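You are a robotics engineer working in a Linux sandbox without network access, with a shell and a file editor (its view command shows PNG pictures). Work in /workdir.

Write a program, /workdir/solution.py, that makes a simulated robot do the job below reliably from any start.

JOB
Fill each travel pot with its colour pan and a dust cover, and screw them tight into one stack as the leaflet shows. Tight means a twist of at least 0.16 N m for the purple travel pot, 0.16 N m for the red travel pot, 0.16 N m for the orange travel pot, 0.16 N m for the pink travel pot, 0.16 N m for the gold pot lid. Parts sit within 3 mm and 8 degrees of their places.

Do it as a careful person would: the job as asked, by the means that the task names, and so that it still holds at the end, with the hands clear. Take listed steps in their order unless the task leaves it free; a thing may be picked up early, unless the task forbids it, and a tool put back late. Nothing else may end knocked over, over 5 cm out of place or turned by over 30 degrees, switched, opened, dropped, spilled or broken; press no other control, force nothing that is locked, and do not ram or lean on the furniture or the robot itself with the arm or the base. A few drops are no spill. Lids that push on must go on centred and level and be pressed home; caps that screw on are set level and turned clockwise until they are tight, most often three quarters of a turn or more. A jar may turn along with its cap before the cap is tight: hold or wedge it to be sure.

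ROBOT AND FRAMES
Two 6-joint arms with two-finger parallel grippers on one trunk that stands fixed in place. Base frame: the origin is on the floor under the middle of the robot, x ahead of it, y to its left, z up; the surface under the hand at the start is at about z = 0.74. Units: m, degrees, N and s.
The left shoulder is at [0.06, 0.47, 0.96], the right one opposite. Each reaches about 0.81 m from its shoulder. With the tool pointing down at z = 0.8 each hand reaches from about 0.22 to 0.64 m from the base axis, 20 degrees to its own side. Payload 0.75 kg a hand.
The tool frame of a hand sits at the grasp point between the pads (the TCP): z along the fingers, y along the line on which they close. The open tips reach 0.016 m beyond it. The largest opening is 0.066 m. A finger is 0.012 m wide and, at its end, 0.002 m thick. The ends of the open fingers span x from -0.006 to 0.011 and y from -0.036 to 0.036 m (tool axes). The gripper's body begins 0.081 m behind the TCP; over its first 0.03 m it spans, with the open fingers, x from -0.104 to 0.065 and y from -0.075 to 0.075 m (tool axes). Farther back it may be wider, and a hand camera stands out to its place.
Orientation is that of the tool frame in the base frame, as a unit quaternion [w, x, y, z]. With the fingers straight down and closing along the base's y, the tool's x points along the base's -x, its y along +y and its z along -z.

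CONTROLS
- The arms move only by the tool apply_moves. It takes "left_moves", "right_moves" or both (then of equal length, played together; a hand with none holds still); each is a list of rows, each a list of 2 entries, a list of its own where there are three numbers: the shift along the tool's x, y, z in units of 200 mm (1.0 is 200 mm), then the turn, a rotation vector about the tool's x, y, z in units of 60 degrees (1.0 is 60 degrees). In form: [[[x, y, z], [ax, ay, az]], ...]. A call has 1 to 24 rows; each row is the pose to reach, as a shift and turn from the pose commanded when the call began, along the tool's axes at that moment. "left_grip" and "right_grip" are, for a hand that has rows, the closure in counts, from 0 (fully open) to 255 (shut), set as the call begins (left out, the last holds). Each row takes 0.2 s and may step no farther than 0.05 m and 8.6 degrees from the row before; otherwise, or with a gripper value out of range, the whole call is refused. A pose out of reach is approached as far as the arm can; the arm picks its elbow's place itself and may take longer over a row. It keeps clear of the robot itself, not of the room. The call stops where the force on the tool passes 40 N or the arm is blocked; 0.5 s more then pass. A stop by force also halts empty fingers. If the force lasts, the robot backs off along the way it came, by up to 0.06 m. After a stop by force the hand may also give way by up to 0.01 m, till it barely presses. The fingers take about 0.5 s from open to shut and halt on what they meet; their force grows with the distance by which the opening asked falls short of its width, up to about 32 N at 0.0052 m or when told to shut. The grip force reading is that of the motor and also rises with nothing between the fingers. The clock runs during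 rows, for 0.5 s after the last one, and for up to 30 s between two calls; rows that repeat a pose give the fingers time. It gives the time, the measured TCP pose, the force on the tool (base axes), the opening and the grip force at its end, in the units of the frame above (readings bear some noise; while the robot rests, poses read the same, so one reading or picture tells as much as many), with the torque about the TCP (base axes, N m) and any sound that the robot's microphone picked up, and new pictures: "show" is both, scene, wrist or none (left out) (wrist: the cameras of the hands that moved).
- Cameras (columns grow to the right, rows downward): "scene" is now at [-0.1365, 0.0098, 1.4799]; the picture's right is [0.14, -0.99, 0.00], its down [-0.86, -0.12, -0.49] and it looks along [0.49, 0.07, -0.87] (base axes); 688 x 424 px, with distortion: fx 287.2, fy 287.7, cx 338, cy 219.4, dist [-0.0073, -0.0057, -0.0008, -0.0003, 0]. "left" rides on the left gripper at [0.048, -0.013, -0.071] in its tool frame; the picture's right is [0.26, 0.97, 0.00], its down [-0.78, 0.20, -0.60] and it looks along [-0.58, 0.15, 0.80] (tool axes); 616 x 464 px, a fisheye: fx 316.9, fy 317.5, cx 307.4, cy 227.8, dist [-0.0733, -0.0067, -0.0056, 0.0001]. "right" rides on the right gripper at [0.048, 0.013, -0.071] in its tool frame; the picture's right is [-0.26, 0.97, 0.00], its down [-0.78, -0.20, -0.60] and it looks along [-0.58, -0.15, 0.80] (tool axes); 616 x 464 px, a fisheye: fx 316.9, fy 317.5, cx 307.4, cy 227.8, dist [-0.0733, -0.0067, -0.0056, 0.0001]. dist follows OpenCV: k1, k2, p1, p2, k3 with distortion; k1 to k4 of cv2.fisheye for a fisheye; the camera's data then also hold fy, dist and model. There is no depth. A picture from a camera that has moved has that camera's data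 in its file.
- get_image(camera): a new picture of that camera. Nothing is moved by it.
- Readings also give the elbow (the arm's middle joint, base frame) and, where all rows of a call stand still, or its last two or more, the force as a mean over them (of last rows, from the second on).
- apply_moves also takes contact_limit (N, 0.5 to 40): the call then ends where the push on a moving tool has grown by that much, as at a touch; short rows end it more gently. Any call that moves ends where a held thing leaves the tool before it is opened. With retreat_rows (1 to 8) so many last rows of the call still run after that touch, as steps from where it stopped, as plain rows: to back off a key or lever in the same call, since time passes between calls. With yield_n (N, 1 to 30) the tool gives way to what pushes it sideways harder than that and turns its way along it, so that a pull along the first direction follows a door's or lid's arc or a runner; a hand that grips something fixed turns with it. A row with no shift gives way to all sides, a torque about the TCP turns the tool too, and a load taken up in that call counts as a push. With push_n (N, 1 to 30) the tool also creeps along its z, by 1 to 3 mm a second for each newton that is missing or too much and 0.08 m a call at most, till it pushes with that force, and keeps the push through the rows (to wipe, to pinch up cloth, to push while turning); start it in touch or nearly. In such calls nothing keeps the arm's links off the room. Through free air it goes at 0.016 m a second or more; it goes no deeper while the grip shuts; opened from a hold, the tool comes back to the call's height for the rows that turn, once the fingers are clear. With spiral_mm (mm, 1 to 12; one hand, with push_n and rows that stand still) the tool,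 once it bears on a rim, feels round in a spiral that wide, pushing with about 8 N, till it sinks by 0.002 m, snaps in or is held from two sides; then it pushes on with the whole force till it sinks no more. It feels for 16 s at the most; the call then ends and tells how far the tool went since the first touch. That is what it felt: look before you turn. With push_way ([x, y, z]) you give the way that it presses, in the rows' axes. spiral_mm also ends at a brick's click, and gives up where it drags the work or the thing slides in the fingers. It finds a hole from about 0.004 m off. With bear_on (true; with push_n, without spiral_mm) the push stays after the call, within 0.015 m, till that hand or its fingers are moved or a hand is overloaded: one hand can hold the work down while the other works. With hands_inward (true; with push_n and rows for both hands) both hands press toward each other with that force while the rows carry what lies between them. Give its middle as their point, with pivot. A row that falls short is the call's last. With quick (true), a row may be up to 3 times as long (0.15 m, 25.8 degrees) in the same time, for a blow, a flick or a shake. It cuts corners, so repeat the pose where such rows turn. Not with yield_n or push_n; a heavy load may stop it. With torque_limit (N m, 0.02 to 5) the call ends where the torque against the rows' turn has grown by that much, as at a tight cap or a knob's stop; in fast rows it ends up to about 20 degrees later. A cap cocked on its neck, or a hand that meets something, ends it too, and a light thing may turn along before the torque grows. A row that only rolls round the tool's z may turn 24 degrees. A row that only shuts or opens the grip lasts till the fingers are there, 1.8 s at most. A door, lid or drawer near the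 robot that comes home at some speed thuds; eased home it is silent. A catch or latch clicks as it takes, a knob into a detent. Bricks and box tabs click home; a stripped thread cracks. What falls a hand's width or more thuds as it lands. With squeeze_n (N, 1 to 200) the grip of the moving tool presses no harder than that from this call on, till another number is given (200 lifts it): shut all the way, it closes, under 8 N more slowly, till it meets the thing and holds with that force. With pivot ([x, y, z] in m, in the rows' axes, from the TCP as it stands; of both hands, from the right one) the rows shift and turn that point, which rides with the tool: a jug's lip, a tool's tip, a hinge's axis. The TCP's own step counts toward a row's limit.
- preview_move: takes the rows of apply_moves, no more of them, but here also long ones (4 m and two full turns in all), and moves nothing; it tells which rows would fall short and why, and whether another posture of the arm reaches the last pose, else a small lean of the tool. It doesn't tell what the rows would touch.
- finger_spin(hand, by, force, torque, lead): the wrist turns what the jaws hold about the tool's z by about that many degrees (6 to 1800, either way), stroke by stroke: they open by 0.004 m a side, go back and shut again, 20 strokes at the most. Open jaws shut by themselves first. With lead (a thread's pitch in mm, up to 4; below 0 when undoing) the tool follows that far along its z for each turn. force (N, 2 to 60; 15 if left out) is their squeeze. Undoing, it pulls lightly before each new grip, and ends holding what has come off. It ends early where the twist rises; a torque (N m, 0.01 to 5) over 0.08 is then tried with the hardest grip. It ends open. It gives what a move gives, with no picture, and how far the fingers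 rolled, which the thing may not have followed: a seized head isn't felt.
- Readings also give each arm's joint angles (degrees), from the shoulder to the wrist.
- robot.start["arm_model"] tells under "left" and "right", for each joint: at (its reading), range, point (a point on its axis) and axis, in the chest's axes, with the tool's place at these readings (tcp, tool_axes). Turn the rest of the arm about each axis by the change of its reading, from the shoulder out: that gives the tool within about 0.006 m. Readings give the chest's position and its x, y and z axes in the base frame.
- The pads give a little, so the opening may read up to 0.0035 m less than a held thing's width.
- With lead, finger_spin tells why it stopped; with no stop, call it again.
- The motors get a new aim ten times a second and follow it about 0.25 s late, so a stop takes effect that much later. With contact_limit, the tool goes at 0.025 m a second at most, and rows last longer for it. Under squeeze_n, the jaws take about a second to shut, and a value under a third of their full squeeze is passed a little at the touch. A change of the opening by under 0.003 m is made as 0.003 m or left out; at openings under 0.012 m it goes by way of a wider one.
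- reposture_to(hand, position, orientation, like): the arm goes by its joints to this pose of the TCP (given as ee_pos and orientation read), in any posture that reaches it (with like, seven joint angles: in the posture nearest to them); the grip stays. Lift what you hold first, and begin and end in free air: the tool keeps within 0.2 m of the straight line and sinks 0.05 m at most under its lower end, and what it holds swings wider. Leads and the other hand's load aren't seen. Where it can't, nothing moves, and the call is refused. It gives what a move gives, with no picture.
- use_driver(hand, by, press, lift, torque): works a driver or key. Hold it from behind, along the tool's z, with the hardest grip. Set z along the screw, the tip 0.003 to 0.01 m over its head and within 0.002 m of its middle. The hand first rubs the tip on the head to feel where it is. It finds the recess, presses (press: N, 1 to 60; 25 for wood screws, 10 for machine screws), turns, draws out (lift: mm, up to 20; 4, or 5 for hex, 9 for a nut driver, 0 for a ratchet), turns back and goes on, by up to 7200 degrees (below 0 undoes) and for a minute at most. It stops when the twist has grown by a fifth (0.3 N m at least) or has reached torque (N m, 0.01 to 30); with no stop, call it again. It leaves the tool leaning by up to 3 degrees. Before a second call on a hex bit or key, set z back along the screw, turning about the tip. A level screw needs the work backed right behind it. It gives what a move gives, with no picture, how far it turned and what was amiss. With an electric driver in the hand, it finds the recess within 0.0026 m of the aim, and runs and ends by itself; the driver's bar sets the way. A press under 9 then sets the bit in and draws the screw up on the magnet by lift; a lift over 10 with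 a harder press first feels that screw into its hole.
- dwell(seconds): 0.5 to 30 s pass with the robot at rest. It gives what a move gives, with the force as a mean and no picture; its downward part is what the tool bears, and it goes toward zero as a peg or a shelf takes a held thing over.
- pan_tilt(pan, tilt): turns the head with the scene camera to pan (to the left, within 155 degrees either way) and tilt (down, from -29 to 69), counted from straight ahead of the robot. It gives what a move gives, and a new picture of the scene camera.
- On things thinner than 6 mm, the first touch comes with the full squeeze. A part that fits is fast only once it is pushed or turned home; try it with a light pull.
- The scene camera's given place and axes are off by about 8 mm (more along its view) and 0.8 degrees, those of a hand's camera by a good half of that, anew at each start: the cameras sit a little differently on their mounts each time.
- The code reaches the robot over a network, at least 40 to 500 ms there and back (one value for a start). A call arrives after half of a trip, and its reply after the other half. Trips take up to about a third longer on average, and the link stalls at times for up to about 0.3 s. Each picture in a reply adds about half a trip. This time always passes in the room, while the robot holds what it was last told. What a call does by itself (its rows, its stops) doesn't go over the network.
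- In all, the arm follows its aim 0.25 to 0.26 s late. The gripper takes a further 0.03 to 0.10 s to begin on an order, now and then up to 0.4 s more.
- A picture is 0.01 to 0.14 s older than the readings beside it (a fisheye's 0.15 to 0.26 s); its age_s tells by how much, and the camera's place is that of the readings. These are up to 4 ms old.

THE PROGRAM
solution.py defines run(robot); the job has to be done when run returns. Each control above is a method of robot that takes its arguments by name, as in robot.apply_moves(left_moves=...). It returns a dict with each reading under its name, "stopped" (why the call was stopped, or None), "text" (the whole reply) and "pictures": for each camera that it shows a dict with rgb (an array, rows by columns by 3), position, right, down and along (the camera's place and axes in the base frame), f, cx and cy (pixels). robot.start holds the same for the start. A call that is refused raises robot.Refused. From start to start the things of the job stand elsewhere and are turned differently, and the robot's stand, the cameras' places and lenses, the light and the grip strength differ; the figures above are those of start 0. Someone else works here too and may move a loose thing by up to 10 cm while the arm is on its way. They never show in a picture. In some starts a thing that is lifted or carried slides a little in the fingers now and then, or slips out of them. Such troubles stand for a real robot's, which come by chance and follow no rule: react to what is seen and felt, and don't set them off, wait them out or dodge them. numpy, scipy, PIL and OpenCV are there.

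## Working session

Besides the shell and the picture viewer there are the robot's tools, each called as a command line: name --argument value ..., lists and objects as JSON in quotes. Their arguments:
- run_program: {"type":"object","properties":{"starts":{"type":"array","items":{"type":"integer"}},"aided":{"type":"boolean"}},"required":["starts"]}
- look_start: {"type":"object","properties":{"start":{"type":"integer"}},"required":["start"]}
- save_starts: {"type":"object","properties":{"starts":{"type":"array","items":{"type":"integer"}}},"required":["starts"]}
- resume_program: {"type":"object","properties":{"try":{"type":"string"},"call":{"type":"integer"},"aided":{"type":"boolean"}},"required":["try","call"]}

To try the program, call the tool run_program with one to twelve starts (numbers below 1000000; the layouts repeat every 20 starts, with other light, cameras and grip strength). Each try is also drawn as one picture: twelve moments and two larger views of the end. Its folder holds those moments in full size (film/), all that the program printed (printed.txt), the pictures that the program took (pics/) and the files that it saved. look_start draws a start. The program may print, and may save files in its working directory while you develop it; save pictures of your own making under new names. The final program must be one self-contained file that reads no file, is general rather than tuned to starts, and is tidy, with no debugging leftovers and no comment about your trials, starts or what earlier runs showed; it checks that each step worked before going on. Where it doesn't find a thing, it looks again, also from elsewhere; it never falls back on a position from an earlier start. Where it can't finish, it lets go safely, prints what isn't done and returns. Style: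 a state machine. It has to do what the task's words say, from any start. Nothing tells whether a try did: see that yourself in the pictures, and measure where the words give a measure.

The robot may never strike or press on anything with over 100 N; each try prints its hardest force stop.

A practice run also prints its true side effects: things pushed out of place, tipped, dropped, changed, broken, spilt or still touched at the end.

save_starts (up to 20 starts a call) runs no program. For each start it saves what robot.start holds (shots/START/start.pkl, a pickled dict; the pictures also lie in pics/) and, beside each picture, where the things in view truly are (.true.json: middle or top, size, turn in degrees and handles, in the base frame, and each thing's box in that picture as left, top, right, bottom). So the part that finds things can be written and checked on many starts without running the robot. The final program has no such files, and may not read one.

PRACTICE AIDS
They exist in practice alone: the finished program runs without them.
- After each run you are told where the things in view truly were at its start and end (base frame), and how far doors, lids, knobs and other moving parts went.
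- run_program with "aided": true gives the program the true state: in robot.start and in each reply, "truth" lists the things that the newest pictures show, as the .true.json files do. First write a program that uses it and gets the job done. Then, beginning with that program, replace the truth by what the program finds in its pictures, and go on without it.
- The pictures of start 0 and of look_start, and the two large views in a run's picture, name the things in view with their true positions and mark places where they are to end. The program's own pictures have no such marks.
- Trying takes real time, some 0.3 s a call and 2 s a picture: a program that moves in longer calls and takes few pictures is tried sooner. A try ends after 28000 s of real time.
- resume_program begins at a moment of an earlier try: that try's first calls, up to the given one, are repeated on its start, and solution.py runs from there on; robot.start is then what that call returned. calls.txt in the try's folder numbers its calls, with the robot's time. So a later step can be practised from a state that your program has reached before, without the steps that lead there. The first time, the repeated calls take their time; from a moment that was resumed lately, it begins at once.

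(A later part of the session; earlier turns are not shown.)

```bash
cd /workdir && cat src/a_arm.py; cat mk.sh; cat dev/hook.py; cat dev/inj1.py
```

```text
import cv2
import numpy as np
from scipy import ndimage

DEG, MM = np.pi / 180, 0.001
UP = np.array([0.0, 0.0, 1.0])
RISE = np.array([0.0, 0.0, 1.0, 0.0, 0.0])
TABLE = 0.74
JOINTS = [0, 1, 3, 4, 5, 6]
WRIST, REACH, OPEN, HOVER = 0.2, 0.592, 0.066, 0.048

# Balls (x, y, z, radius) that cover a finger, counted from its inner face, and the rest of the hand.
FINGER_BALLS = MM * np.array([[1 + side * x, y, z, radius] for side in (-1, 1) for x, y, z, radius in (
    (3, 1, 14, 2), (4, 3, 7, 3.5), (5, 5, -3, 5.5), (8, 10, -18, 9), (8, 16, -42, 14), (8, 31, -44, 13), (12, 25, -64, 19))])
BODY_BALLS = MM * np.array([[x, y, -97, 17] for x in (-20, 0, 20) for y in (-59, -30, 0, 30, 59)] + [
    [-83, -6, -108, 22], [-83, 6, -108, 22], [-55, 0, -112, 22], [47, -13, -79, 19], [47, 13, -79, 19], [45, 0, -103, 22],
    [0, 0, -135, 45], [0, 0, -170, 45], [0, 0, -205, 45]])


def rot(vector):
    return cv2.Rodrigues(np.asarray(vector, float))[0]


def rotvec(matrix):
    v = 0.5 * np.array([matrix[2, 1] - matrix[1, 2], matrix[0, 2] - matrix[2, 0], matrix[1, 0] - matrix[0, 1]])
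    s, c = np.linalg.norm(v), 0.5 * (np.trace(matrix) - 1)
    if c < -0.99:
        return cv2.Rodrigues(matrix)[0].ravel()
    return v if s < 1e-9 else v * np.arctan2(s, c) / s


def from_quaternion(q):
    v = np.asarray(q[1:], float)
    s = np.linalg.norm(v)
    return rot(v * 2 * np.arctan2(s, q[0]) / max(s, 1e-12))


def to_quaternion(matrix):
    v = rotvec(matrix)
    angle = np.linalg.norm(v)
    return [float(np.cos(angle / 2))] + (v * np.sin(angle / 2) / max(angle, 1e-12)).tolist()


def nearest_rotation(matrix):
    u, _, vt = np.linalg.svd(matrix)
    return u @ vt


def cross(a, b):
    return a[..., [1, 2, 0]] * b[..., [2, 0, 1]] - a[..., [2, 0, 1]] * b[..., [1, 2, 0]]


def unit(vectors):
    return vectors / np.linalg.norm(vectors, axis=-1, keepdims=True)


def apart(a, b):
    """Distance as seen from above."""
    return np.hypot(a[..., 0] - b[..., 0], a[..., 1] - b[..., 1])


class Trouble(Exception):
    pass


class Hand:
    """One arm. A stance is [x, y, z, swing, tilt]: the true place of the TCP, the turn about the vertical
    counted from the line out of the shoulder, and the outward lean about the closing axis, in degrees."""

    def __init__(self, robot, name):
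        self.robot, self.name = robot, name
        start = robot.start
        model = start["arm_model"][name]
        chest = np.array(start["chest position"])
        self.zero = np.array(model["at"])[JOINTS] * DEG
        self.limits = np.array(model["range"])[JOINTS] * DEG
        axes = np.array(model["axis"])[JOINTS]
        self.axes = axes / np.linalg.norm(axes, axis=1, keepdims=True)
        self.points = np.array(model["point"])[JOINTS] + chest
        self.tcp = np.array(model["tcp"]) + chest
        self.tool = nearest_rotation(np.array(model["tool_axes"]).T)
        self.shoulder = self.points[1]
        self.side = np.sign(self.shoulder[1])
        self.error = np.zeros(15)
        self.finger_fit = self.load = None
        self.play = np.zeros((6, 2))
        self.play_cov = np.tile(np.diag([0.15, 0.06]) ** 2 * DEG ** 2, (6, 1, 1))
        self.read(start)
        self.aim = self.q + self.band(self.q)[0] / 2
        picture, (p, r) = start["pictures"][name], self.pose()
        lens = nearest_rotation(np.array([picture["right"], picture["down"], picture["along"]]).T)
        self.nominal_mount = r.T @ (picture["position"] - p), r.T @ lens

    def chain(self, q):
        turn, shift = np.eye(3), np.zeros(3)
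        axes, points = np.empty((6, 3)), np.empty((6, 3))
        for j, angle in enumerate(q - self.zero):
            axes[j], points[j] = turn @ self.axes[j], turn @ self.points[j] + shift
            turn = turn @ rot(self.axes[j] * angle)
            shift = points[j] - turn @ self.points[j]
        return turn @ self.tcp + shift, turn @ self.tool, axes, points

    def solve(self, position, turn, q):
        for _ in range(25):
            p, r, axes, points = self.chain(q)
            miss = np.r_[position - p, 0.2 * rotvec(turn @ r.T)]
            if np.abs(miss).max() < 2e-6:
                return q
            jac = np.hstack([cross(axes, p - points), 0.2 * axes]).T
            step = np.linalg.solve(jac.T @ jac + 1e-7 * np.eye(6), jac.T @ miss)
            q = q + step * min(1.0, 0.35 / np.abs(step).max())
        raise Trouble("out of reach")

    def read(self, reply):
        """Fuses the joint and pose readings, which bear independent noise."""
        self.reply = reply
        q = np.array(reply[self.name + "_joint angles"])[JOINTS] * DEG
        p, r, axes, points = self.chain(q)
        seen = from_quaternion(reply[self.name + "_orientation"])
        miss = np.r_[(reply[self.name + "_ee_pos"] - p) / 2e-4, rotvec(seen @ r.T) / 2e-3]
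        jac = np.hstack([cross(axes, p - points) / 2e-4, axes / 2e-3]).T
        self.q = q + np.linalg.solve(jac.T @ jac + np.eye(6) / 6e-4 ** 2, jac.T @ miss)
        self.width = reply[self.name + "_gripper_width"]

    def pose(self, q=None):
        p, r, _, _ = self.chain((self.q if q is None else q) + self.error[:6])
        return p + self.error[6:9], r

    def mount(self, error=None):
        error = self.error[9:] if error is None else error
        return self.nominal_mount[0] + error[:3], rot(error[3:]) @ self.nominal_mount[1]

    def bearing(self, place):
        return np.arctan2(place[..., 1] - self.shoulder[1], place[..., 0] - self.shoulder[0])

    def attitude(self, stance):
        heading, tilt = self.bearing(stance) + stance[..., 3] * DEG, stance[..., 4:] * DEG
        out = np.stack([np.cos(heading), np.sin(heading), 0 * heading], axis=-1)
        return np.stack([-np.cos(tilt) * out - np.sin(tilt) * UP, cross(UP, out), np.sin(tilt) * out - np.cos(tilt) * UP], axis=-1)

    def bringing(self, point, place, swing, tilt):
        """The stances that bring a point of the tool frame to a place."""
        stance = np.stack(np.broadcast_arrays(*np.moveaxis(place, -1, 0), swing, tilt), axis=-1)
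        for _ in range(2):
            stance[..., :3] = place - self.attitude(stance) @ point
        return stance

    def stretch(self, stance):
        """The line from the shoulder to the wrist."""
        return stance[..., :3] - WRIST * self.attitude(stance)[..., 2] - self.shoulder - self.error[6:9]

    def reaches(self, stance):
        return np.linalg.norm(self.stretch(stance), axis=-1) < REACH

    def strain(self, stance):
        """A cost for a nearly straight arm, which places the hand poorly."""
        return (np.maximum(np.linalg.norm(self.stretch(stance), axis=-1) - 0.555, 0) / 0.0125) ** 2

    def drawn_in(self, stance):
        """The stances, brought nearer to the shoulder where they are out of reach."""
        line = self.stretch(stance) * [1, 1, 0]
        share = np.sqrt((REACH + 0.006) ** 2 - self.stretch(stance)[..., 2:] ** 2) / np.linalg.norm(line, axis=-1, keepdims=True)
        return np.concatenate([stance[..., :3] - line * np.maximum(1 - share, 0), stance[..., 3:]], axis=-1)

    def balls(self, stance, width):
        """Middles and radii of the balls that cover the hand and the foot of its load."""
        finger = FINGER_BALLS + [0, width / 2, 0, 0]
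        balls = np.vstack([finger, finger * [1, -1, 1, 1], BODY_BALLS, *([self.load.balls()] if self.load else [])])
        return stance[..., None, :3] + balls[:, :3] @ np.swapaxes(self.attitude(stance), -1, -2), balls[:, 3]

    def stance(self):
        p, r = self.pose()
        swing = (np.arctan2(-r[0, 1], r[1, 1]) - self.bearing(p)) / DEG
        expected = self.side * self.q[5] / DEG
        swing = expected + (swing - expected + 180) % 360 - 180
        return np.r_[p, swing, np.arctan2(-r[2, 0], -r[2, 2]) / DEG]

    def joints(self, stance, near=None, spare=0.3 * DEG):
        if near is None:
            out = np.clip((np.linalg.norm(self.stretch(stance)) - 0.33) / 0.25, 0, 1)
            near = DEG * np.array([-self.side * self.bearing(stance) / DEG, 60 * out - 20, 130 - 60 * out, 0,
                                   70 - stance[4] - 25 * (stance[4] > 60), self.side * stance[3]])
        q = self.solve(stance[:3] - self.error[6:9], self.attitude(stance), near + self.error[:6]) - self.error[:6]
        if (q < self.limits[:, 0] + spare).any() or (q > self.limits[:, 1] - spare).any():
            raise Trouble("a joint is at its end")
        return q

    def can_take(self, stance):
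        """Whether the joints allow a stance, with the wrist well bent and clear of the robot's front."""
        try:
            q = self.joints(stance, spare=2.5 * DEG)
        except Trouble:
            return False
        wrist = self.chain(q)[3][4]
        return np.sign(60 - stance[4]) * q[4] > 14 * DEG and abs(q[3]) < 80 * DEG and wrist[0] + 0.6 * (wrist[2] - 0.82) > 0.225

    def band(self, q):
        """Middle and half width of the dead band of each joint (aim minus angle); both grow with its load."""
        p, r, axes, points = self.chain(q)
        masses = np.array([1.4, 1.0, 1.1])
        centres = np.array([(points[1] + points[2]) / 2, (points[2] + points[4]) / 2, p - 0.125 * r[:, 2]])
        load = [masses[k:] @ cross(centres[k:] - points[j], -UP) @ axes[j] for k, j in enumerate((1, 2, 4))]
        middle = np.array([0, -1.12 * load[0], -0.9 * load[1], 0, -1.0 * load[2], 0])
        half = np.array([0.18, 0.12 + 0.72 * abs(load[0]), abs(load[1]), 0.17, 0.26, 0.18])
        return middle * DEG + self.play[:, 0], half * DEG + self.play[:, 1]

    def learn_play(self, miss, way):
        for j in np.flatnonzero(way * (abs(miss) < 1.0 * DEG)):
            self.play_cov[j] += np.diag([0.015, 0.004]) ** 2 * DEG ** 2
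            row = np.array([1.0, way[j]])
            gain = self.play_cov[j] @ row / (row @ self.play_cov[j] @ row + (0.12 * DEG) ** 2)
            self.play[j] += gain * miss[j]
            self.play_cov[j] -= np.outer(gain, row @ self.play_cov[j])

    def resume(self, reply, aim):
        self.read(reply)
        self.aim = aim
        if reply["stopped"] or "out of reach" in reply["text"]:
            self.aim = self.q.copy()
            self.play_cov[:, 0, 0] += (0.2 * DEG) ** 2
            raise Trouble(reply["stopped"] or "out of reach")

    def send(self, aims, width=None, picture=False):
        """Plays joint aims as rows, in as many calls as they need."""
        poses, steps = [self.chain(self.aim)[:2]], [self.aim]
        for aim in aims:
            (p0, r0), (p1, r1), last = poses[-1], self.chain(aim)[:2], steps[-1]
            count = int(max(np.linalg.norm(p1 - p0) / 0.045, np.linalg.norm(rotvec(r0.T @ r1)) / (8.0 * DEG))) + 1
            for k in range(1, count + 1):
                steps.append(last + (aim - last) * k / count)
                poses.append(self.chain(steps[-1])[:2])
        options = {} if width is None else {self.name + "_grip": round(255 * (1 - min(width / OPEN, 1)))}
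        for batch in np.array_split(np.arange(1, len(steps)), (len(steps) + 22) // 24):
            p0, r0 = poses[batch[0] - 1]
            options[self.name + "_moves"] = [[(r0.T @ (p - p0) / 0.2).tolist(), (rotvec(r0.T @ r) / (60 * DEG)).tolist()]
                                             for p, r in poses[batch[0]:batch[-1] + 1]]
            if picture and batch[-1] == len(steps) - 1:
                options["show"] = "wrist"
            self.resume(self.robot.apply_moves(**options), steps[batch[-1]])

    def grip(self, width, picture=False):
        self.send([self.aim], width, picture)

    def holds(self, width):
        return -0.004 < self.width - width < 0.002

    def go(self, *stances, speed=0.15, free=True, **options):
        """Moves through stances with a gentle start and end. Each joint is led by its dead band, and is left in the
        middle of the band."""
        way_points = np.vstack([self.stance(), *stances])
        steps = np.diff(way_points, axis=0)
        lengths = np.r_[0, np.cumsum(np.maximum(np.linalg.norm(steps[:, :3], axis=1), np.linalg.norm(steps[:, 3:], axis=1) * speed / 36))]
        count = int(np.ceil(max(lengths[-1] / speed * 7, 16 * np.sqrt(lengths[-1]), 1)))
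        begin, q, at, way, aims = self.q, self.q, self.q, np.zeros(6), []
        for t in np.arange(1, count + 1) / count:
            q = self.joints(np.array([np.interp(lengths[-1] * t * t * (3 - 2 * t), lengths, c) for c in way_points.T]), q)
            middle, half = self.band(q)
            moves = np.abs(q - at) > 0.025 * DEG
            way, at = np.where(moves, np.sign(q - at), way), np.where(moves, q, at)
            aims.append(at + middle + way * half)
        self.send(aims + aims[-1:] * 2 + [at + middle], **options)
        if free:
            self.learn_play(at - self.q, way * (np.abs(self.q - begin) > 0.6 * DEG))

    def press(self, depth):
        """Bears straight down, as hard as the soft joints do at that depth below what is touched."""
        p, _, axes, points = self.chain(self.q)
        lever = cross(axes, p - points)[:, 2] * [0, 1, 1, 0, 0, 0]
        middle, half = self.band(self.q)
        aim = self.q + middle - lever * depth / (lever @ lever) - np.sign(lever * depth) * half * [0, 1, 0, 0, 0, 0]
        self.send([aim] * 2)

    def roll(self, angle, step=23):
        """Turns the last joint alone, clockwise as seen from above. Gives the degrees by which it stays behind."""
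        count, way = int(np.ceil(abs(angle) / step)), np.sign(self.axes[5] @ self.tool[:, 2])
        rows = [[[0, 0, 0], [0, 0, float(angle / 60 * min(k / count, 1))]] for k in range(1, count + 2)]
        self.resume(self.robot.apply_moves(**{self.name + "_moves": rows}), self.aim + way * angle * DEG * np.eye(6)[5])
        return way * (self.aim - self.q)[5] / DEG

    def settle(self, stance, sideways, upward, tries=5):
        """Goes to a stance and corrects until it is met."""
        for _ in range(tries):
            miss = self.pose()[0] - stance[:3]
            if np.linalg.norm(miss[:2]) < sideways and abs(miss[2]) < upward:
                return
            self.go(stance)

    def way_out(self, stance):
        """Stances that lead a level hand back from what it holds, upward, and then toward its own side."""
        way = [stance + np.r_[rise * UP - back * self.attitude(stance)[:, 2], 0, 0] for back, rise in (
            (0, 0), (0.022, 0), (0.045, 0), (0.065, 0.025), (0.085, 0.05), (0.085, 0.11))]
        way[-1][:3] = self.shoulder + rot(self.side * 20 * DEG * UP) @ (way[-1][:3] - self.shoulder)
        return np.array(way)

    def swing_to(self, stance):
        """A free move by the joints, which also makes the commanded pose known exactly."""
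        q = self.joints(stance)
        aim = q + self.band(q)[0]
        p, r, _, _ = self.chain(aim)
        self.resume(self.robot.reposture_to(hand=self.name, position=p.tolist(), orientation=to_quaternion(r),
                                            like=np.insert(aim / DEG, 2, 0.0).tolist()), aim)
#!/bin/sh
cd /workdir; cat src/a_*.py src/b_*.py src/c_*.py src/d_*.py "$@" > solution.py; python3 -c "import ast;ast.parse(open('solution.py').read())"; wc -l solution.py


# ---- development hooks
import pickle as _pk, time as _t, traceback as _tb, functools as _ft
np.set_printoptions(precision=2,suppress=True,linewidth=220)
_T0=_t.time(); _LOG=[]; _J=[None]; _OUT=open('trace.txt','w'); _ST=['']
def _p(*a): print(*a,file=_OUT,flush=True)
def _short(n):
    if 'dust' in n: return 'cover'
    if 'gold' in n: return 'lid'
    if 'travel' in n or 'balm' in n or 'colour pan' in n: return n.split()[0]+' '+n.split()[-1]
_vi=View.__init__
def _view(self,hand):
    _vi(self,hand)
    if _LOG and _LOG[-1]['reply'] is hand.reply and _LOG[-1]['hand']==hand.name: return
    pic=dict(hand.reply['pictures'][hand.name]); j=_J[0]
    pic['rgb']=cv2.imencode('.png',pic['rgb'])[1]
    L=hand.load
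    _LOG.append(dict(reply=hand.reply,hand=hand.name,q=hand.q.copy(),width=hand.width,pic=pic,truth=hand.reply.get('truth'),tag=_ST[0] if hand.reply is not hand.robot.start else 'start',error=hand.error.copy(),
        load=L and (L.part.name,L.foot.copy(),L.axis.copy()),done=j and j.done,stack=j and j.stack and j.stack.place.copy(),parts=j and j.bench and [(p.name,p.place.copy()) for p in j.bench.parts]))
    s=''
    if j and j.stack is not None and hand.reply.get('truth'):
        T=[t for t in hand.reply['truth'] if _short(t['name']) and apart(np.array(t['centre']),j.stack.place)<0.03]
        s=' | '.join(f"{_short(t['name'])} {np.round(np.array(t['centre'])*1000).astype(int)} t{t['tilt']} y{t['yaw']:.0f}" for t in sorted(T,key=lambda t:t['centre'][2])[-3:])
    _p(f'   view {len(_LOG)-1} {hand.name}',s)
View.__init__=_view
_hr=Hand.read; _N=[0]
def _read(self,reply):
    _hr(self,reply)
    if hasattr(self,'aim'):
        _N[0]+=1
        ex=[l for l in reply['text'].split('\n') if l and not l.startswith(('left_','right_','clock','chest','head','taken','left joints','right joints'))]
        _p(f"  #{_N[0]} {reply['clock']} {self.name[0]} st {self.stance()*[1000,1000,1000,1,1]} w {self.width*1000:.1f} F {reply[self.name+'_wrist_force']} M {reply[self.name+'_moment']}",ex or '',reply['stopped'] or '')
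Hand.read=_read
_hg=Hand.go
def _go(self,*st,**k):
    _hg(self,*st,**k); _p('     miss',(self.stance()-st[-1])*[1000,1000,1000,1,1],'lag',(self.aim-self.q-self.band(self.q)[0])/DEG)
Hand.go=_go
def _wrap(name):
    f=getattr(Job,name)
    @_ft.wraps(f)
    def g(self,*a,**k):
        _J[0]=self; old=_ST[0]; _ST[0]=name
        d=' '.join(getattr(x,'name','') for x in a if hasattr(x,'name') and x.name)
        if name not in _QUIET: _p(name.upper(),self.done,d,'real %.0f'%(_t.time()-_T0))
        if name=='find_load': L=a[0].hand.load; was=L.foot.copy(),L.axis.copy()
        if name=='find_top': was=self.stack.place+a[1]*PITCH*UP
        if name=='find_part': was=a[1].place.copy()
        if name=='find_stray': was=self.stack.place+self.stack.shape.height*UP
        try: r=f(self,*a,**k)
        finally: _ST[0]=old
        if isinstance(r,Fit):
            h=r.view.hand; p,R=h.pose()
            if name=='find_load': _p('   held: support %.2f'%r.support,'foot',1000*h.load.foot,'d',1000*(h.load.foot-was[0]),'axis',h.load.axis[:2]/DEG,'was',was[1][:2]/DEG)
            elif name=='find_filling': _p('   filling: support %.2f'%r.support,1000*(r.place-self.top))
            else: _p('   %s: support %.2f'%(name,r.support),1000*r.place,'moved',1000*(r.place-was))
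        elif name in _QUIET: _p('NOTE',name,'failed')
        if name=='search': _p('NOTE',[(p.name,(p.place[:2]*1000).astype(int).tolist()) for p in self.bench.parts])
        if name=='choose_site': _p('site',self.site,self.builder.name)
        return r
    setattr(Job,name,g)
_QUIET=('find_load','find_top','find_part','find_filling','find_stray')
for _n in [n for n in vars(Job) if n[0]!='_' and n not in 'run park travel close let_go take lower_stack on_neck note_thread carry look_at_stack come_over_mouth tour take_stock withdraw'.split()]: _wrap(_n)
_hroll=Hand.roll
def _roll(self,a,*b,**k):
    r=_hroll(self,a,*b,**k); _p('     roll %.0f lag %.2f'%(a,r)); return r
Hand.roll=_roll
_ti=Trouble.__init__
def _tr(self,*a): _ti(self,*a); _tb.extract_stack()[-2][2] not in('solve','joints') and _p('TROUBLE',*a)
Trouble.__init__=_tr
_run=run
def run(robot):
    t=_t.time()
    try: _run(robot)
    except BaseException as e:
        _p(_tb.format_exc()); print('ERR',repr(e),_tb.extract_tb(e.__traceback__)[-1][1:3])
    print('done',_J[0].done,'calls',_N[0],'views',len(_LOG),'real %.0f'%(_t.time()-t))
    for v in _LOG: del v['reply']
    _pk.dump(dict(log=_LOG,start={k:v for k,v in robot.start.items() if k!='pictures'}),open('log.pkl','wb'))


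# ---- aim errors put in to exercise the recovery
_L0=LANDINGS.copy(); _seen=set()
def _once(k):
    if k in _seen: return False
    _seen.add(k); return True
_so=Job.set_on
def _set_on(self):
    global LANDINGS
    LANDINGS=_L0.copy()
    if _once(('so',self.done)):
        if self.done==0: LANDINGS[0]=[0.003,0,0]
        if self.done==3: LANDINGS[:]=[[0.003,0,0],[0,0.003,0],[0.002,-0.002,0]]
        if self.done==12: LANDINGS[0]=[0.001,0.003,0]
    r=_so(self)
    if self.done==9 and _once('drop'):
        self.builder.press(0); self.builder.grip(OPEN); self.builder.load=None; raise Trouble('test: let go')
    return r
Job.set_on=_set_on
_rd=Job.run_down
def _run_down(self):
    r=_rd(self)
    if self.done in(6,12) and _once(('rd',self.done)): self.note_thread(False); return self.try_thread
    return r
Job.run_down=_run_down
```

```bash
cd /workdir && cat src/b_view.py; cat dev/p1.py; cat dev/d9.py; cat dev/sum.py; cat dev/ed.py; ls; ls tries 2>/dev/null | tail -30
```

```text
HUES = {"purple": (-100, -42), "pink": (-42, -6), "red": (-6, 10), "orange": (10, 29)}
WOOD = np.array([200.0, 160.0, 115.0])

# One finger in the tool frame as x, y beyond its inner face, z.
FINGER_EDGES = MM * np.array([[[-2.14, 0.09, 14.2], [-27.22, 7.09, -55.9]], [[4.98, -0.14, 16.1], [-4.19, 0.13, 15.8]],
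                              [[8.83, 3.4, 13.3], [15.36, 17.46, -19.1]]])
FINGER_OUTLINE = MM * np.array([[-4.5, 0, 16], [7, 0, 16.5], [9, 3.4, 13.3], [15.4, 17.5, -19], [18, 23, -33], [19, 41, -34],
                                [21, 44, -47], [5, 60, -80], [-33, 8, -72]])


def circle(radius, height, count):
    angle = np.arange(count) * 2 * np.pi / count
    return np.stack([radius * np.cos(angle), radius * np.sin(angle), np.full(count, height)], axis=1)


def sample(image, pixels):
    grid = np.atleast_3d(pixels.astype(np.float32)) if pixels.ndim == 3 else pixels.astype(np.float32)[None]
    values = cv2.remap(image, grid, None, cv2.INTER_LINEAR)
    return values if pixels.ndim == 3 else values[0]


def greyness(rgb):
    return 200 * rgb.min(axis=-1) / (rgb.max(axis=-1) + 10)


def wooden(hue, saturation, value):
    return (abs(hue - 32) < 7) & (abs(saturation - 0.42) < 0.14) & (value > 0.4)


def lattice(span, way, other_span, other_way, step=0.0008):
    a, b = np.meshgrid(np.arange(-span, span, step), np.arange(-other_span, other_span, step))
    return np.outer(a, way) + np.outer(b, other_way)


def upright(axis):
    """A frame whose third axis is the given one."""
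    side = unit(cross(axis, np.array([1.0, 0, 0])))
    return np.array([cross(side, axis), side, axis]).T


class Shape:
    """A round part in mm: its solid rings (inner and outer radius, bottom, top), the circles that show as edges
    (radius, height, and +1, -1 or 0 for the near, the far or both sides), circles that lie on its paint, and its
    grip (width, height of the fingertips, and how far above them the pads bear). Slack is how far glare may shift its edges."""

    def __init__(self, solids, edges, paint, grip, metal_rim=False, slack=0.3):
        self.width, self.tips, self.bearing = MM * np.array(grip)
        self.opening = min(self.width + 0.016, OPEN)
        self.solids = MM * np.array(solids)
        self.edges = [(MM * radius, MM * height, side) for radius, height, side in edges]
        self.paint = np.vstack([circle(MM * radius, MM * height, 32) for radius, height in paint])
        self.metal_rim, self.slack = metal_rim, MM * slack
        self.radius, self.height = self.solids[:, 1].max(), self.solids[:, 3].max()

    def visible(self, points, eye):
        along = points[:, None] + unit(eye - points)[:, None] * np.arange(1, 45)[:, None] * MM
        radial, height = np.hypot(along[..., 0], along[..., 1]), along[..., 2]
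        hidden = [(radial > a) & (radial < b) & (height > c) & (height < d) for a, b, c, d in self.solids]
        return ~np.any(hidden, axis=(0, 2))

    def outline(self, eye, count):
        points = np.vstack([circle(radius, height, count) for radius, height, _ in self.edges])
        sides = np.repeat([side for _, _, side in self.edges], count)
        facing = (unit(points[:, :2]) * unit(eye - points)[:, :2]).sum(axis=1)
        return points[self.visible(points, eye) & (sides * facing >= 0.1 * abs(sides))]


def pot(inside=((19.25, 31.3, 0),), paint=((20.5, 31.3), (24.45, 8), (24.45, 16)), below=0.0):
    """The shape of a pot, on top of so many mm of other pots."""
    edges = [*inside, (21.8, 31.3, -1), (24.9, 24.5, -1), (24.9, 0, 1)]
    return Shape([(0, 24.9, 0, below + 24.5), (19.25, 21.8, 0, below + 31.3)], [(r, below + z, side) for r, z, side in edges],
                 [(r, below + z) for r, z in paint], (49.8, below + 4, 12))


POT = pot()
BALM = pot([(19.0, 26.5, -1), (19.25, 31.3, 1)], [(21.8, 28), (23, 24.6), (24.45, 16)])
SHOULDER = Shape([(0, 24.9, 0, 24.5)], [(24.9, 24.5, 0)], [(23, 24.6)], (49.8, 4, 12))
PAN = Shape([(0, 18, 0, 10.5)], [(17.6, 10.5, 0)], [(14, 10.5)], (36, 5, 4), metal_rim=True)
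COVER = Shape([(0, 18.55, 0, 1), (0, 6, 0, 10)], [(18.55, 1, 0)], [(15, 1)], (11, 3.5, 4))
LID = Shape([(0, 25, 0, 11), (0, 23, 0, 13)], [(24.5, 12.3, -1), (23.1, 13, 1), (24.9, 0, 1)], [(21, 13), (10, 13)], (50, 3, 6), slack=0.6)


class Fit:
    """Where a picture shows a part: the middle of its foot, its axis and how well its edges agree."""

    def __init__(self, view, shape, place, axis, support, information):
        self.view, self.shape, self.place, self.axis, self.support = view, shape, place, axis, support
        position, turn = view.camera()
        self.name, self.seen = None, turn.T @ (place - position)
        way, distance = unit(self.seen), np.linalg.norm(self.seen)
        pixel = distance / view.focal[0]
        spread = np.linalg.inv(turn.T @ information @ turn + np.eye(3) / 0.05 ** 2) + (0.25 * pixel) ** 2 * np.eye(3)
        spread += (0.35 * pixel * distance / shape.radius) ** 2 * np.outer(way, way)
        self.weight = np.linalg.cholesky(np.linalg.inv(spread)).T


class View:
    """A picture of a hand's camera with the joint angles at which it was taken."""

    def __init__(self, hand):
        picture = hand.reply["pictures"][hand.name]
        self.hand, self.q, self.width = hand, hand.q.copy(), hand.width
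        self.focal = np.array([picture["f"], picture["fy"]])
        self.centre = np.array([picture["cx"] + 0.9, picture["cy"] + 0.3])
        self.dist = picture["dist"]
        self.image = cv2.GaussianBlur(picture["rgb"].astype(np.float32), (0, 0), 0.7)
        hue, saturation, value = cv2.split(cv2.cvtColor(self.image / 255, cv2.COLOR_RGB2HSV))
        wood = (abs(hue - 32) < 9) & (abs(saturation - 0.38) < 0.16) & (value > 0.45)
        self.gain = WOOD / np.median(self.image[wood], axis=0) if wood.sum() > 3000 else np.ones(3)
        self.mask_fingers()

    def camera(self):
        (p, r), (offset, turn) = self.hand.pose(self.q), self.hand.mount()
        return p + r @ offset, r @ turn

    def pixels(self, points, camera=None):
        position, turn = camera or self.camera()
        local = (points - position) @ turn
        radial = np.hypot(local[..., 0], local[..., 1]) + 1e-12
        angle = np.minimum(np.arctan2(radial, local[..., 2]), 1.35)
        bent = angle * np.polyval(np.r_[self.dist[::-1], 1], angle * angle)
        return local[..., :2] * (bent / radial)[..., None] * self.focal + self.centre

    def finger_points(self, points):
        moved = points + [0, self.width / 2, 0]
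        return np.array([moved, moved * [1, -1, 1]])

    def mask_fingers(self):
        mask = np.zeros(self.image.shape[:2], np.uint8)
        cv2.circle(mask, tuple(self.centre.astype(int).tolist()), 300, 1, -1)
        share = np.linspace(0, 1, 8)[:, None]
        ring = FINGER_OUTLINE[:, None] * (1 - share) + np.roll(FINGER_OUTLINE, -1, axis=0)[:, None] * share
        for finger in self.finger_points(ring.reshape(-1, 3)):
            cv2.fillPoly(mask, [np.round(self.pixels(finger, self.hand.mount())).astype(np.int32)], 0)
        self.mask = cv2.erode(mask, np.ones((9, 9)), borderValue=0).astype(np.float32)

    def shows(self, pixels):
        return sample(self.mask, pixels) > 0.99

    def colours(self, rgb):
        """Hue, saturation and value with the table's wood as the reference for cast and exposure."""
        hsv = cv2.cvtColor(np.float32(rgb * self.gain / 255).reshape(-1, 1, 3), cv2.COLOR_RGB2HSV).reshape(np.shape(rgb))
        return (hsv[..., 0] + 120) % 360 - 120, hsv[..., 1], hsv[..., 2]

    def normals(self, points, tangents, camera):
        pixels = self.pixels(points, camera)
        along = unit(self.pixels(points + 1e-4 * tangents, camera) - pixels)
        return pixels, along[:, ::-1] * [-1, 1]

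    def edges(self, pixels, normals, reach, ridge=False):
        """Offset along each normal to the nearest strong edge or grey line, and its strength."""
        steps = np.arange(-reach - 1, reach + 1.01, 0.5)
        lines = sample(self.image, pixels[:, None] + normals[:, None] * steps[:, None])
        if ridge:
            grey = greyness(lines)
            response = 2 * grey[:, 2:-2] - 0.5 * (grey[:, :-4] + grey[:, 4:])
            response = (response - response.min(axis=1, keepdims=True)) / 2
        else:
            response = np.linalg.norm(lines[:, 3:-1] - lines[:, 1:-3], axis=2)
        steps = steps[2:-2]
        before, middle, after = response[:, :-2], response[:, 1:-1], response[:, 2:]
        peaks = middle * (middle >= before) * (middle >= after)
        best = np.arange(len(pixels)), np.argmax(peaks * np.exp(-0.5 * (steps[1:-1] / reach) ** 2), axis=1)
        bend = np.minimum(before[best] - 2 * middle[best] + after[best], -1e-6)
        return steps[1:-1][best[1]] + 0.25 * np.clip((before[best] - after[best]) / bend, -1, 1), peaks[best]

    def fit(self, shape, place, axis=UP, spread=(0.01, 0.01, 0.003), lean=1e-4, reaches=(3, 2, 2)):
        """Fits a part's edges, starting from a guess that is good to the given spread and lean."""
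        camera, frame = self.camera(), upright(axis)
        distance = np.linalg.norm(place - camera[0])
        count, slack = int(np.clip(9 / distance, 28, 90)), max(0.9, shape.slack * self.focal[0] / distance)
        prior = np.diag(1 / np.r_[spread, lean, lean] ** 2)
        state = np.zeros(5)
        for reach in reaches:
            turn, foot = rot(frame[:, :2] @ state[3:]) @ frame, place + state[:3]
            local = shape.outline(turn.T @ (camera[0] - foot), count)
            arms = local @ turn.T
            pixels, normals = self.normals(foot + arms, unit(cross(turn[:, 2], arms)), camera)
            offsets, strengths = self.edges(pixels, normals, reach, shape.metal_rim)
            shown = self.shows(pixels)
            if shown.mean() < 0.3:
                return None
            slope = np.stack([((self.pixels(foot + arms + step, camera) - pixels) * normals).sum(axis=1) / 1e-5
                              for step in 1e-5 * np.eye(3)], axis=1)
            jac = np.hstack([slope, cross(arms, slope) @ frame[:, :2]])
            found, step = shown & (strengths > 4), np.zeros(5)
            for scale in (reach, reach / 2, reach / 4, reach / 4):
                weights = found / (1 + ((offsets - jac @ step) / scale) ** 2) / 0.7 ** 2
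                normal = jac.T @ (jac * weights[:, None])
                step = np.linalg.solve(normal + prior, jac.T @ (weights * offsets) - prior @ state)
            state += step
        support = (found & (abs(offsets - jac @ step) < slack)).sum() / max(shown.sum(), 0.6 * len(shown))
        return Fit(self, shape, place + state[:3], rot(frame[:, :2] @ state[3:]) @ axis, support, normal[:3, :3])

    def search(self, shape, place, shifts, axis=UP):
        """Tries a part at shifted places, and gives the one where its outline lies best on the picture's edges."""
        camera, frame = self.camera(), upright(axis)
        arms = shape.outline(frame.T @ (camera[0] - place), 36) @ frame.T
        normals = 1.5 * self.normals(place + arms, unit(cross(axis, arms)), camera)[1]
        pixels = self.pixels(place + shifts[:, None] + arms, camera)
        outside, inside, shown = sample(self.image, pixels + normals), sample(self.image, pixels - normals), self.shows(pixels)
        if shape.metal_rim:
            contrast = 2 * greyness(sample(self.image, pixels)) - greyness(outside) - greyness(inside)
        else:
            contrast = np.linalg.norm(outside - inside, axis=2)
        scores = (np.clip(contrast, 0, 40) * shown).sum(axis=1) / np.maximum(shown.sum(axis=1), 0.6 * len(arms))
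        return place + shifts[scores.argmax()]

    def locate(self, shape, place, span, height_spread=0.0015):
        """Fits an upright part that stands within a span of a place."""
        place = self.search(shape, place, lattice(span, np.eye(3)[0], span, np.eye(3)[1]))
        return self.fit(shape, place, spread=(0.003, 0.003, height_spread), reaches=(3, 2, 2))

    def hide(self, load):
        """Takes a held part out of the picture."""
        position, turn = self.hand.pose(self.q)
        points = np.vstack([circle(outer + 0.0015, height, 24) for _, outer, *heights in load.part.shape.solids for height in heights])
        points = position + (load.foot + points @ upright(load.axis).T) @ turn.T
        cv2.fillConvexPoly(self.mask, cv2.convexHull(np.int32(self.pixels(points))), 0)

    def keep_within(self, points):
        inside = cv2.fillConvexPoly(np.zeros_like(self.mask), np.int32(np.round(self.pixels(points))), 1)
        self.mask *= inside

    def paint(self, shape, place, points):
        """Hue, saturation and value at those points of a part that can be seen."""
        pixels = self.pixels(place + points)
        seen = shape.visible(points, self.camera()[0] - place) & self.shows(pixels)
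        return [channel[seen] for channel in self.colours(sample(self.image, pixels))]

    def name_of(self, shape, place):
        """The part that a shape standing at this place would be by its colours, if any."""
        hue, saturation, value = self.paint(shape, place, shape.paint)
        if len(hue) < 14:
            return None
        if shape is LID:
            matches = {"lid": ((hue > 37) & (hue < 70) & (value > 0.55)) | ((saturation < 0.25) & (value > 0.8))}
        elif shape is COVER:
            shaded = place[2] > TABLE + 0.02
            matches = {"cover": (saturation < 0.2 + 0.04 * shaded) & (value > 0.55 - 0.2 * shaded)}
        elif shape is BALM:
            middle = self.paint(shape, place, circle(0.007, 0.029, 12))[2]
            matches = {"black pot": (value < 0.5) & (saturation < 0.6) & (middle.sum() > 0.7 * len(middle))}
        else:
            typical = np.percentile(hue[:16], 30) + 25 * min(np.median(saturation) - 0.5, 0)
            matches = {colour + (" pan" if shape is PAN else " pot"):
                       (abs(hue - typical) < 45) & (saturation > np.interp(hue, (10, 20, 26), (0.16, 0.3, 0.52)))
                       & ~wooden(hue, saturation, value) for colour, (low, high) in HUES.items() if low <= typical < high}
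        return next((name for name, match in matches.items() if match.mean() > 0.75), None)

    def on_wood(self, shape, place):
        around = wooden(*self.paint(shape, place, circle(shape.radius + 0.006, 0, 32)))
        return len(around) >= 8 and around.mean() >= 0.4

    def detect(self, shapes=(POT, BALM, PAN, COVER, LID), height_spread=0.002):
        """Finds the parts that stand on the table by their round tops, seen from straight above."""
        position = self.camera()[0]
        cell, level = 0.0015, TABLE + 0.015
        half = min(1.3 * (position[2] - level), 0.36)
        span = np.arange(-half, half, cell)
        grid = np.dstack([*np.meshgrid(position[0] + span, position[1] + span), np.full((len(span),) * 2, level)])
        pixels = self.pixels(grid)
        usable = np.float32(self.shows(pixels) & (np.hypot(span, span[:, None]) < half))
        plan = sample(self.image, pixels)
        gx, gy = cv2.Sobel(plan, -1, 1, 0) / 8, cv2.Sobel(plan, -1, 0, 1) / 8
        norm = usable / ((gx * gx + gy * gy).sum(axis=2) + 6.0 ** 2)
        fields = (gx * gx - gy * gy).sum(axis=2) * norm, 2 * (gx * gy).sum(axis=2) * norm
        rows, columns = np.mgrid[-24:25, -24:25]
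        angle, fits = 2 * np.arctan2(rows, columns), []
        for shape in shapes:
            radius, height, _ = shape.edges[0]
            scale = (position[2] - level) / (position[2] - TABLE - height)
            ring = np.exp(-0.5 * ((np.hypot(rows, columns) - radius * scale / cell) / 0.8) ** 2)
            ring /= ring.sum()
            score = cv2.filter2D(fields[0], -1, ring * np.cos(angle)) + cv2.filter2D(fields[1], -1, ring * np.sin(angle))
            score /= np.maximum(cv2.filter2D(usable, -1, ring), 0.7)
            for top in grid[(score > 0.3) & (score == cv2.dilate(score, np.ones((13, 13))))]:
                place = position + (top - position) / scale - UP * height
                fit = self.name_of(shape, place) and self.on_wood(shape, place) and self.fit(shape, place, spread=(0.01, 0.01, height_spread))
                if fit and fit.support > 0.6:
                    fit.name = self.name_of(shape, fit.place)
                    fits += [fit] * bool(fit.name)
        kept = []
        for fit in sorted(fits, key=lambda f: -f.support - f.shape.radius / 0.02):
            if all(np.linalg.norm(fit.place - other.place) > 0.03 for other in kept):
                kept.append(fit)
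        return kept


def fit_mount(hand, views):
    """Finds how the camera sits on the hand from the edges of the fingers."""
    share = [np.linspace(0, 1, count)[:, None] for count in (14, 5, 12)]
    points = np.vstack([a + (b - a) * t for (a, b), t in zip(FINGER_EDGES, share)])
    ahead = np.vstack([a + (b - a) * (t + 0.01) for (a, b), t in zip(FINGER_EDGES, share)])
    view = views[0]
    points, ahead = view.finger_points(points).reshape(-1, 3), view.finger_points(ahead).reshape(-1, 3)
    tangents = unit(ahead - points)
    grey = np.minimum(np.max([v.image.max(axis=2) for v in views], axis=0), 130)
    pixels, normals = view.normals(points, tangents, hand.nominal_mount)
    middles = view.pixels(view.finger_points(FINGER_EDGES.mean(axis=(0, 1))), hand.nominal_mount)
    outward = normals * np.sign(((pixels - np.repeat(middles, len(points) // 2, axis=0)) * normals).sum(axis=1))[:, None]
    shifts = MM * np.mgrid[-12:13:1.5, -12:13:1.5, -12:13:1.5].reshape(3, -1).T
    trials = view.pixels(points - shifts[:, None], hand.nominal_mount)
    contrast = (sample(grey, trials + 3 * outward) - sample(grey, trials - 3 * outward)).mean(axis=1)
    error = np.r_[shifts[contrast.argmax()], 0, 0, 0]
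    expected, prior = np.array([0, 0, 0, -0.006, -0.002, 0]), np.diag(1 / np.repeat([0.004, 0.005], 3) ** 2)
    for reach in (6, 4, 3, 3):
        pixels, normals = view.normals(points, tangents, hand.mount(error))
        found = np.array([v.edges(pixels, normals, reach) for v in views])
        offsets = np.array([np.median(o[s >= np.median(s)]) for o, s in found.transpose(2, 1, 0)])
        jac = np.stack([((view.pixels(points, hand.mount(error + step)) - pixels) * normals).sum(axis=1) / 1e-6
                        for step in 1e-6 * np.eye(6)], axis=1)
        step = np.zeros(6)
        for scale in (reach, reach / 3, reach / 6):
            weights = 1 / (1 + ((offsets - jac @ step) / scale) ** 2) / 0.6 ** 2
            normal = jac.T @ (jac * weights[:, None]) + prior
            step = np.linalg.solve(normal, jac.T @ (weights * offsets) - prior @ (error - expected))
        error += step
    hand.error[9:], hand.finger_fit = error, (error, normal)
    for v in views:
        v.mask_fingers()
    return np.median(abs(offsets - jac @ step))
exec(open('dev/d9.py').read().split("if __name__")[0]); exec(open('src/d_job.py').read())
class Dry(Job):
    def __init__(s,H,b):
        s.hands=list(H.values()); s.bench=b; s.done=0; s.stack=None; s.out=[]; s.caught=False
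    def pick(s,hand,part,st): s.held=part; s.out.append(f'{hand.name[0]}:{part.name}@{st[3]:.0f}/{st[4]:.0f}')
    def put(s,hand,spot,swing): s.held.place=spot; s.out[-1]+=f'->{spot[:2]}'
    def set_on(s):
        s.bench.parts.remove(s.held); s.done+=1; s.stack.height=pots_on(s.done)*PITCH+POT.height
        if s.held.shape in (POT,LID):
            h=s.bench.hold_height(s.holder,s.site,s.bench.others(s.stack),TABLE+PITCH*pots_on(s.done)-0.016); s.out.append(f'H{h and round(h,3)}')
        return s.fetch
    fill=set_on
    def finish(s): pass
for s in map(int,sys.argv[1:]):
    H,b=bench_of(s)
    if len(b.parts)<14: continue
    j=Dry(H,b); st=j.choose_site; t=time.time()
    try:
        while st and len(j.out)<60: st=st()
    except Trouble as e: print('TROUBLE',e)
    print(s,j.builder.name,j.site[:2],len(j.out)-18,'%.0fs'%(time.time()-t),' '.join(o for o in j.out if '->' in o or o[0]=='H'))
exec(open('dev/off.py').read())
SV=pickle.load(open('dev/surv.pkl','rb'))
SH={'pot':POT,'pan':PAN,'cover':COVER,'lid':LID}
def bench_of(s):
    H,V=load(f'runs/017_start{s}/log.pkl')
    for n,h in H.items(): h.error,h.finger_fit=SV[s]['err'][n]
    V=[v for v in V if v.tag not in (5,6)]
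    for v in V: v.mask_fingers()
    parts=[]
    for n,c,p in sorted(SV[s]['parts'],key=lambda x:-x[1]):
        if all(apart(p,q.place)>0.03 for q in parts) and len(parts)<14: parts.append(Part(n,BALM if 'black' in n else SH[n.split()[-1]],p))
    return H,Bench(V,parts)
def show(b):
    im=cv2.applyColorMap(np.uint8(b.heights/0.23*255),cv2.COLORMAP_JET); im=cv2.resize(im,None,fx=2,fy=2,interpolation=0)
    f=lambda p:(int((p[1]+0.7)/0.0025)+1,int((p[0]-0.1)/0.0025)+1)
    for p in b.spots: cv2.circle(im,f(p),0,(0,255,0),-1)
    for p in b.parts: cv2.circle(im,f(p.place),int(p.shape.radius/0.0025),(255,255,255),1)
    return im[::-1,::-1].copy()
if __name__=='__main__':
    ims=[]
    for s in range(9):
        t=time.time();H,b=bench_of(s); print(s,len(b.spots),round(time.time()-t,1)); ims.append(show(b))
    sheet(ims,3,'view/a.png',1)
import sys,re,glob
def summ(path):
    out=[];cur=None
    for l in open(path):
        l=l.rstrip()
        m=re.match(r'([A-Z_]+) (\d+) (.*?) ?real',l)
        if m:
            if m.group(1) in('FETCH','LOOK_AT_STACK'): continue
            cur=[f'{m.group(1)}{m.group(2)} {m.group(3)}'.strip()]; out.append(cur); n=0; continue
        if cur is None: continue
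        m=re.match(r'\s+held: support (\S+) foot \[(.*?)\] d \[(.*?)\] axis \[(.*?)\] was \[(.*?)\]',l)
        if m:
            d=list(map(float,m.group(3).split())); a=list(map(float,m.group(4).split())); w=list(map(float,m.group(5).split()))
            cur.append('held%s d(%.1f,%.1f) a(%.1f,%.1f)'%(m.group(1),d[0],d[2],a[0]-w[0],a[1]-w[1])); continue
        m=re.match(r'\s+(find_top|find_part): support (\S+) .* moved \[(.*?)\]',l)
        if m: cur.append('%s%s(%s)'%(m.group(1)[5:],m.group(2),','.join('%.1f'%float(x) for x in m.group(3).split()))); continue
        m=re.match(r'\s+filling: support (\S+) \[(.*?)\]',l)
        if m: cur.append('fill%s(%s)'%(m.group(1),','.join('%.1f'%float(x) for x in m.group(2).split()))); continue
        m=re.match(r'\s+roll (\S+) lag (\S+)',l)
        if m:
            a,g=float(m.group(1)),float(m.group(2))
            if a>0: cur.append('%.1f'%g if a<=20 else 'R%.1f'%g)
            elif a<-20: cur.append('|')
            continue
        if l.startswith(('TROUBLE','site','NOTE')): cur.append(l)
        m=re.match(r'\s+#\d+.*\] +(\[?[\'"].*|[a-zA-Z].*)$',l)
        if m and not m.group(1).startswith('M ['): cur.append('!'+m.group(1)[:160])
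    return out
for p in sorted(glob.glob(f'runs/{sys.argv[1]}*/trace.txt')):
    print('==',p)
    for c in summ(p):
        s=' '.join(c)
        if len(sys.argv)<3 or re.search(sys.argv[2],s): print(s)
def sub(p,pairs):
    s=open(p).read()
    for a,b in pairs:
        assert s.count(a)==1,(p,a,s.count(a))
        s=s.replace(a,b)
    open(p,'w').write(s)
def cut(p,a,b,new):
    s=open(p).read(); i=s.index(a); j=s.index(b,i); open(p,'w').write(s[:i]+new+s[j:])
dev
mk.sh
pics
runs
shots
solution.py
src
src_v0
src_v1
src_v2
src_v3
start0
view
```

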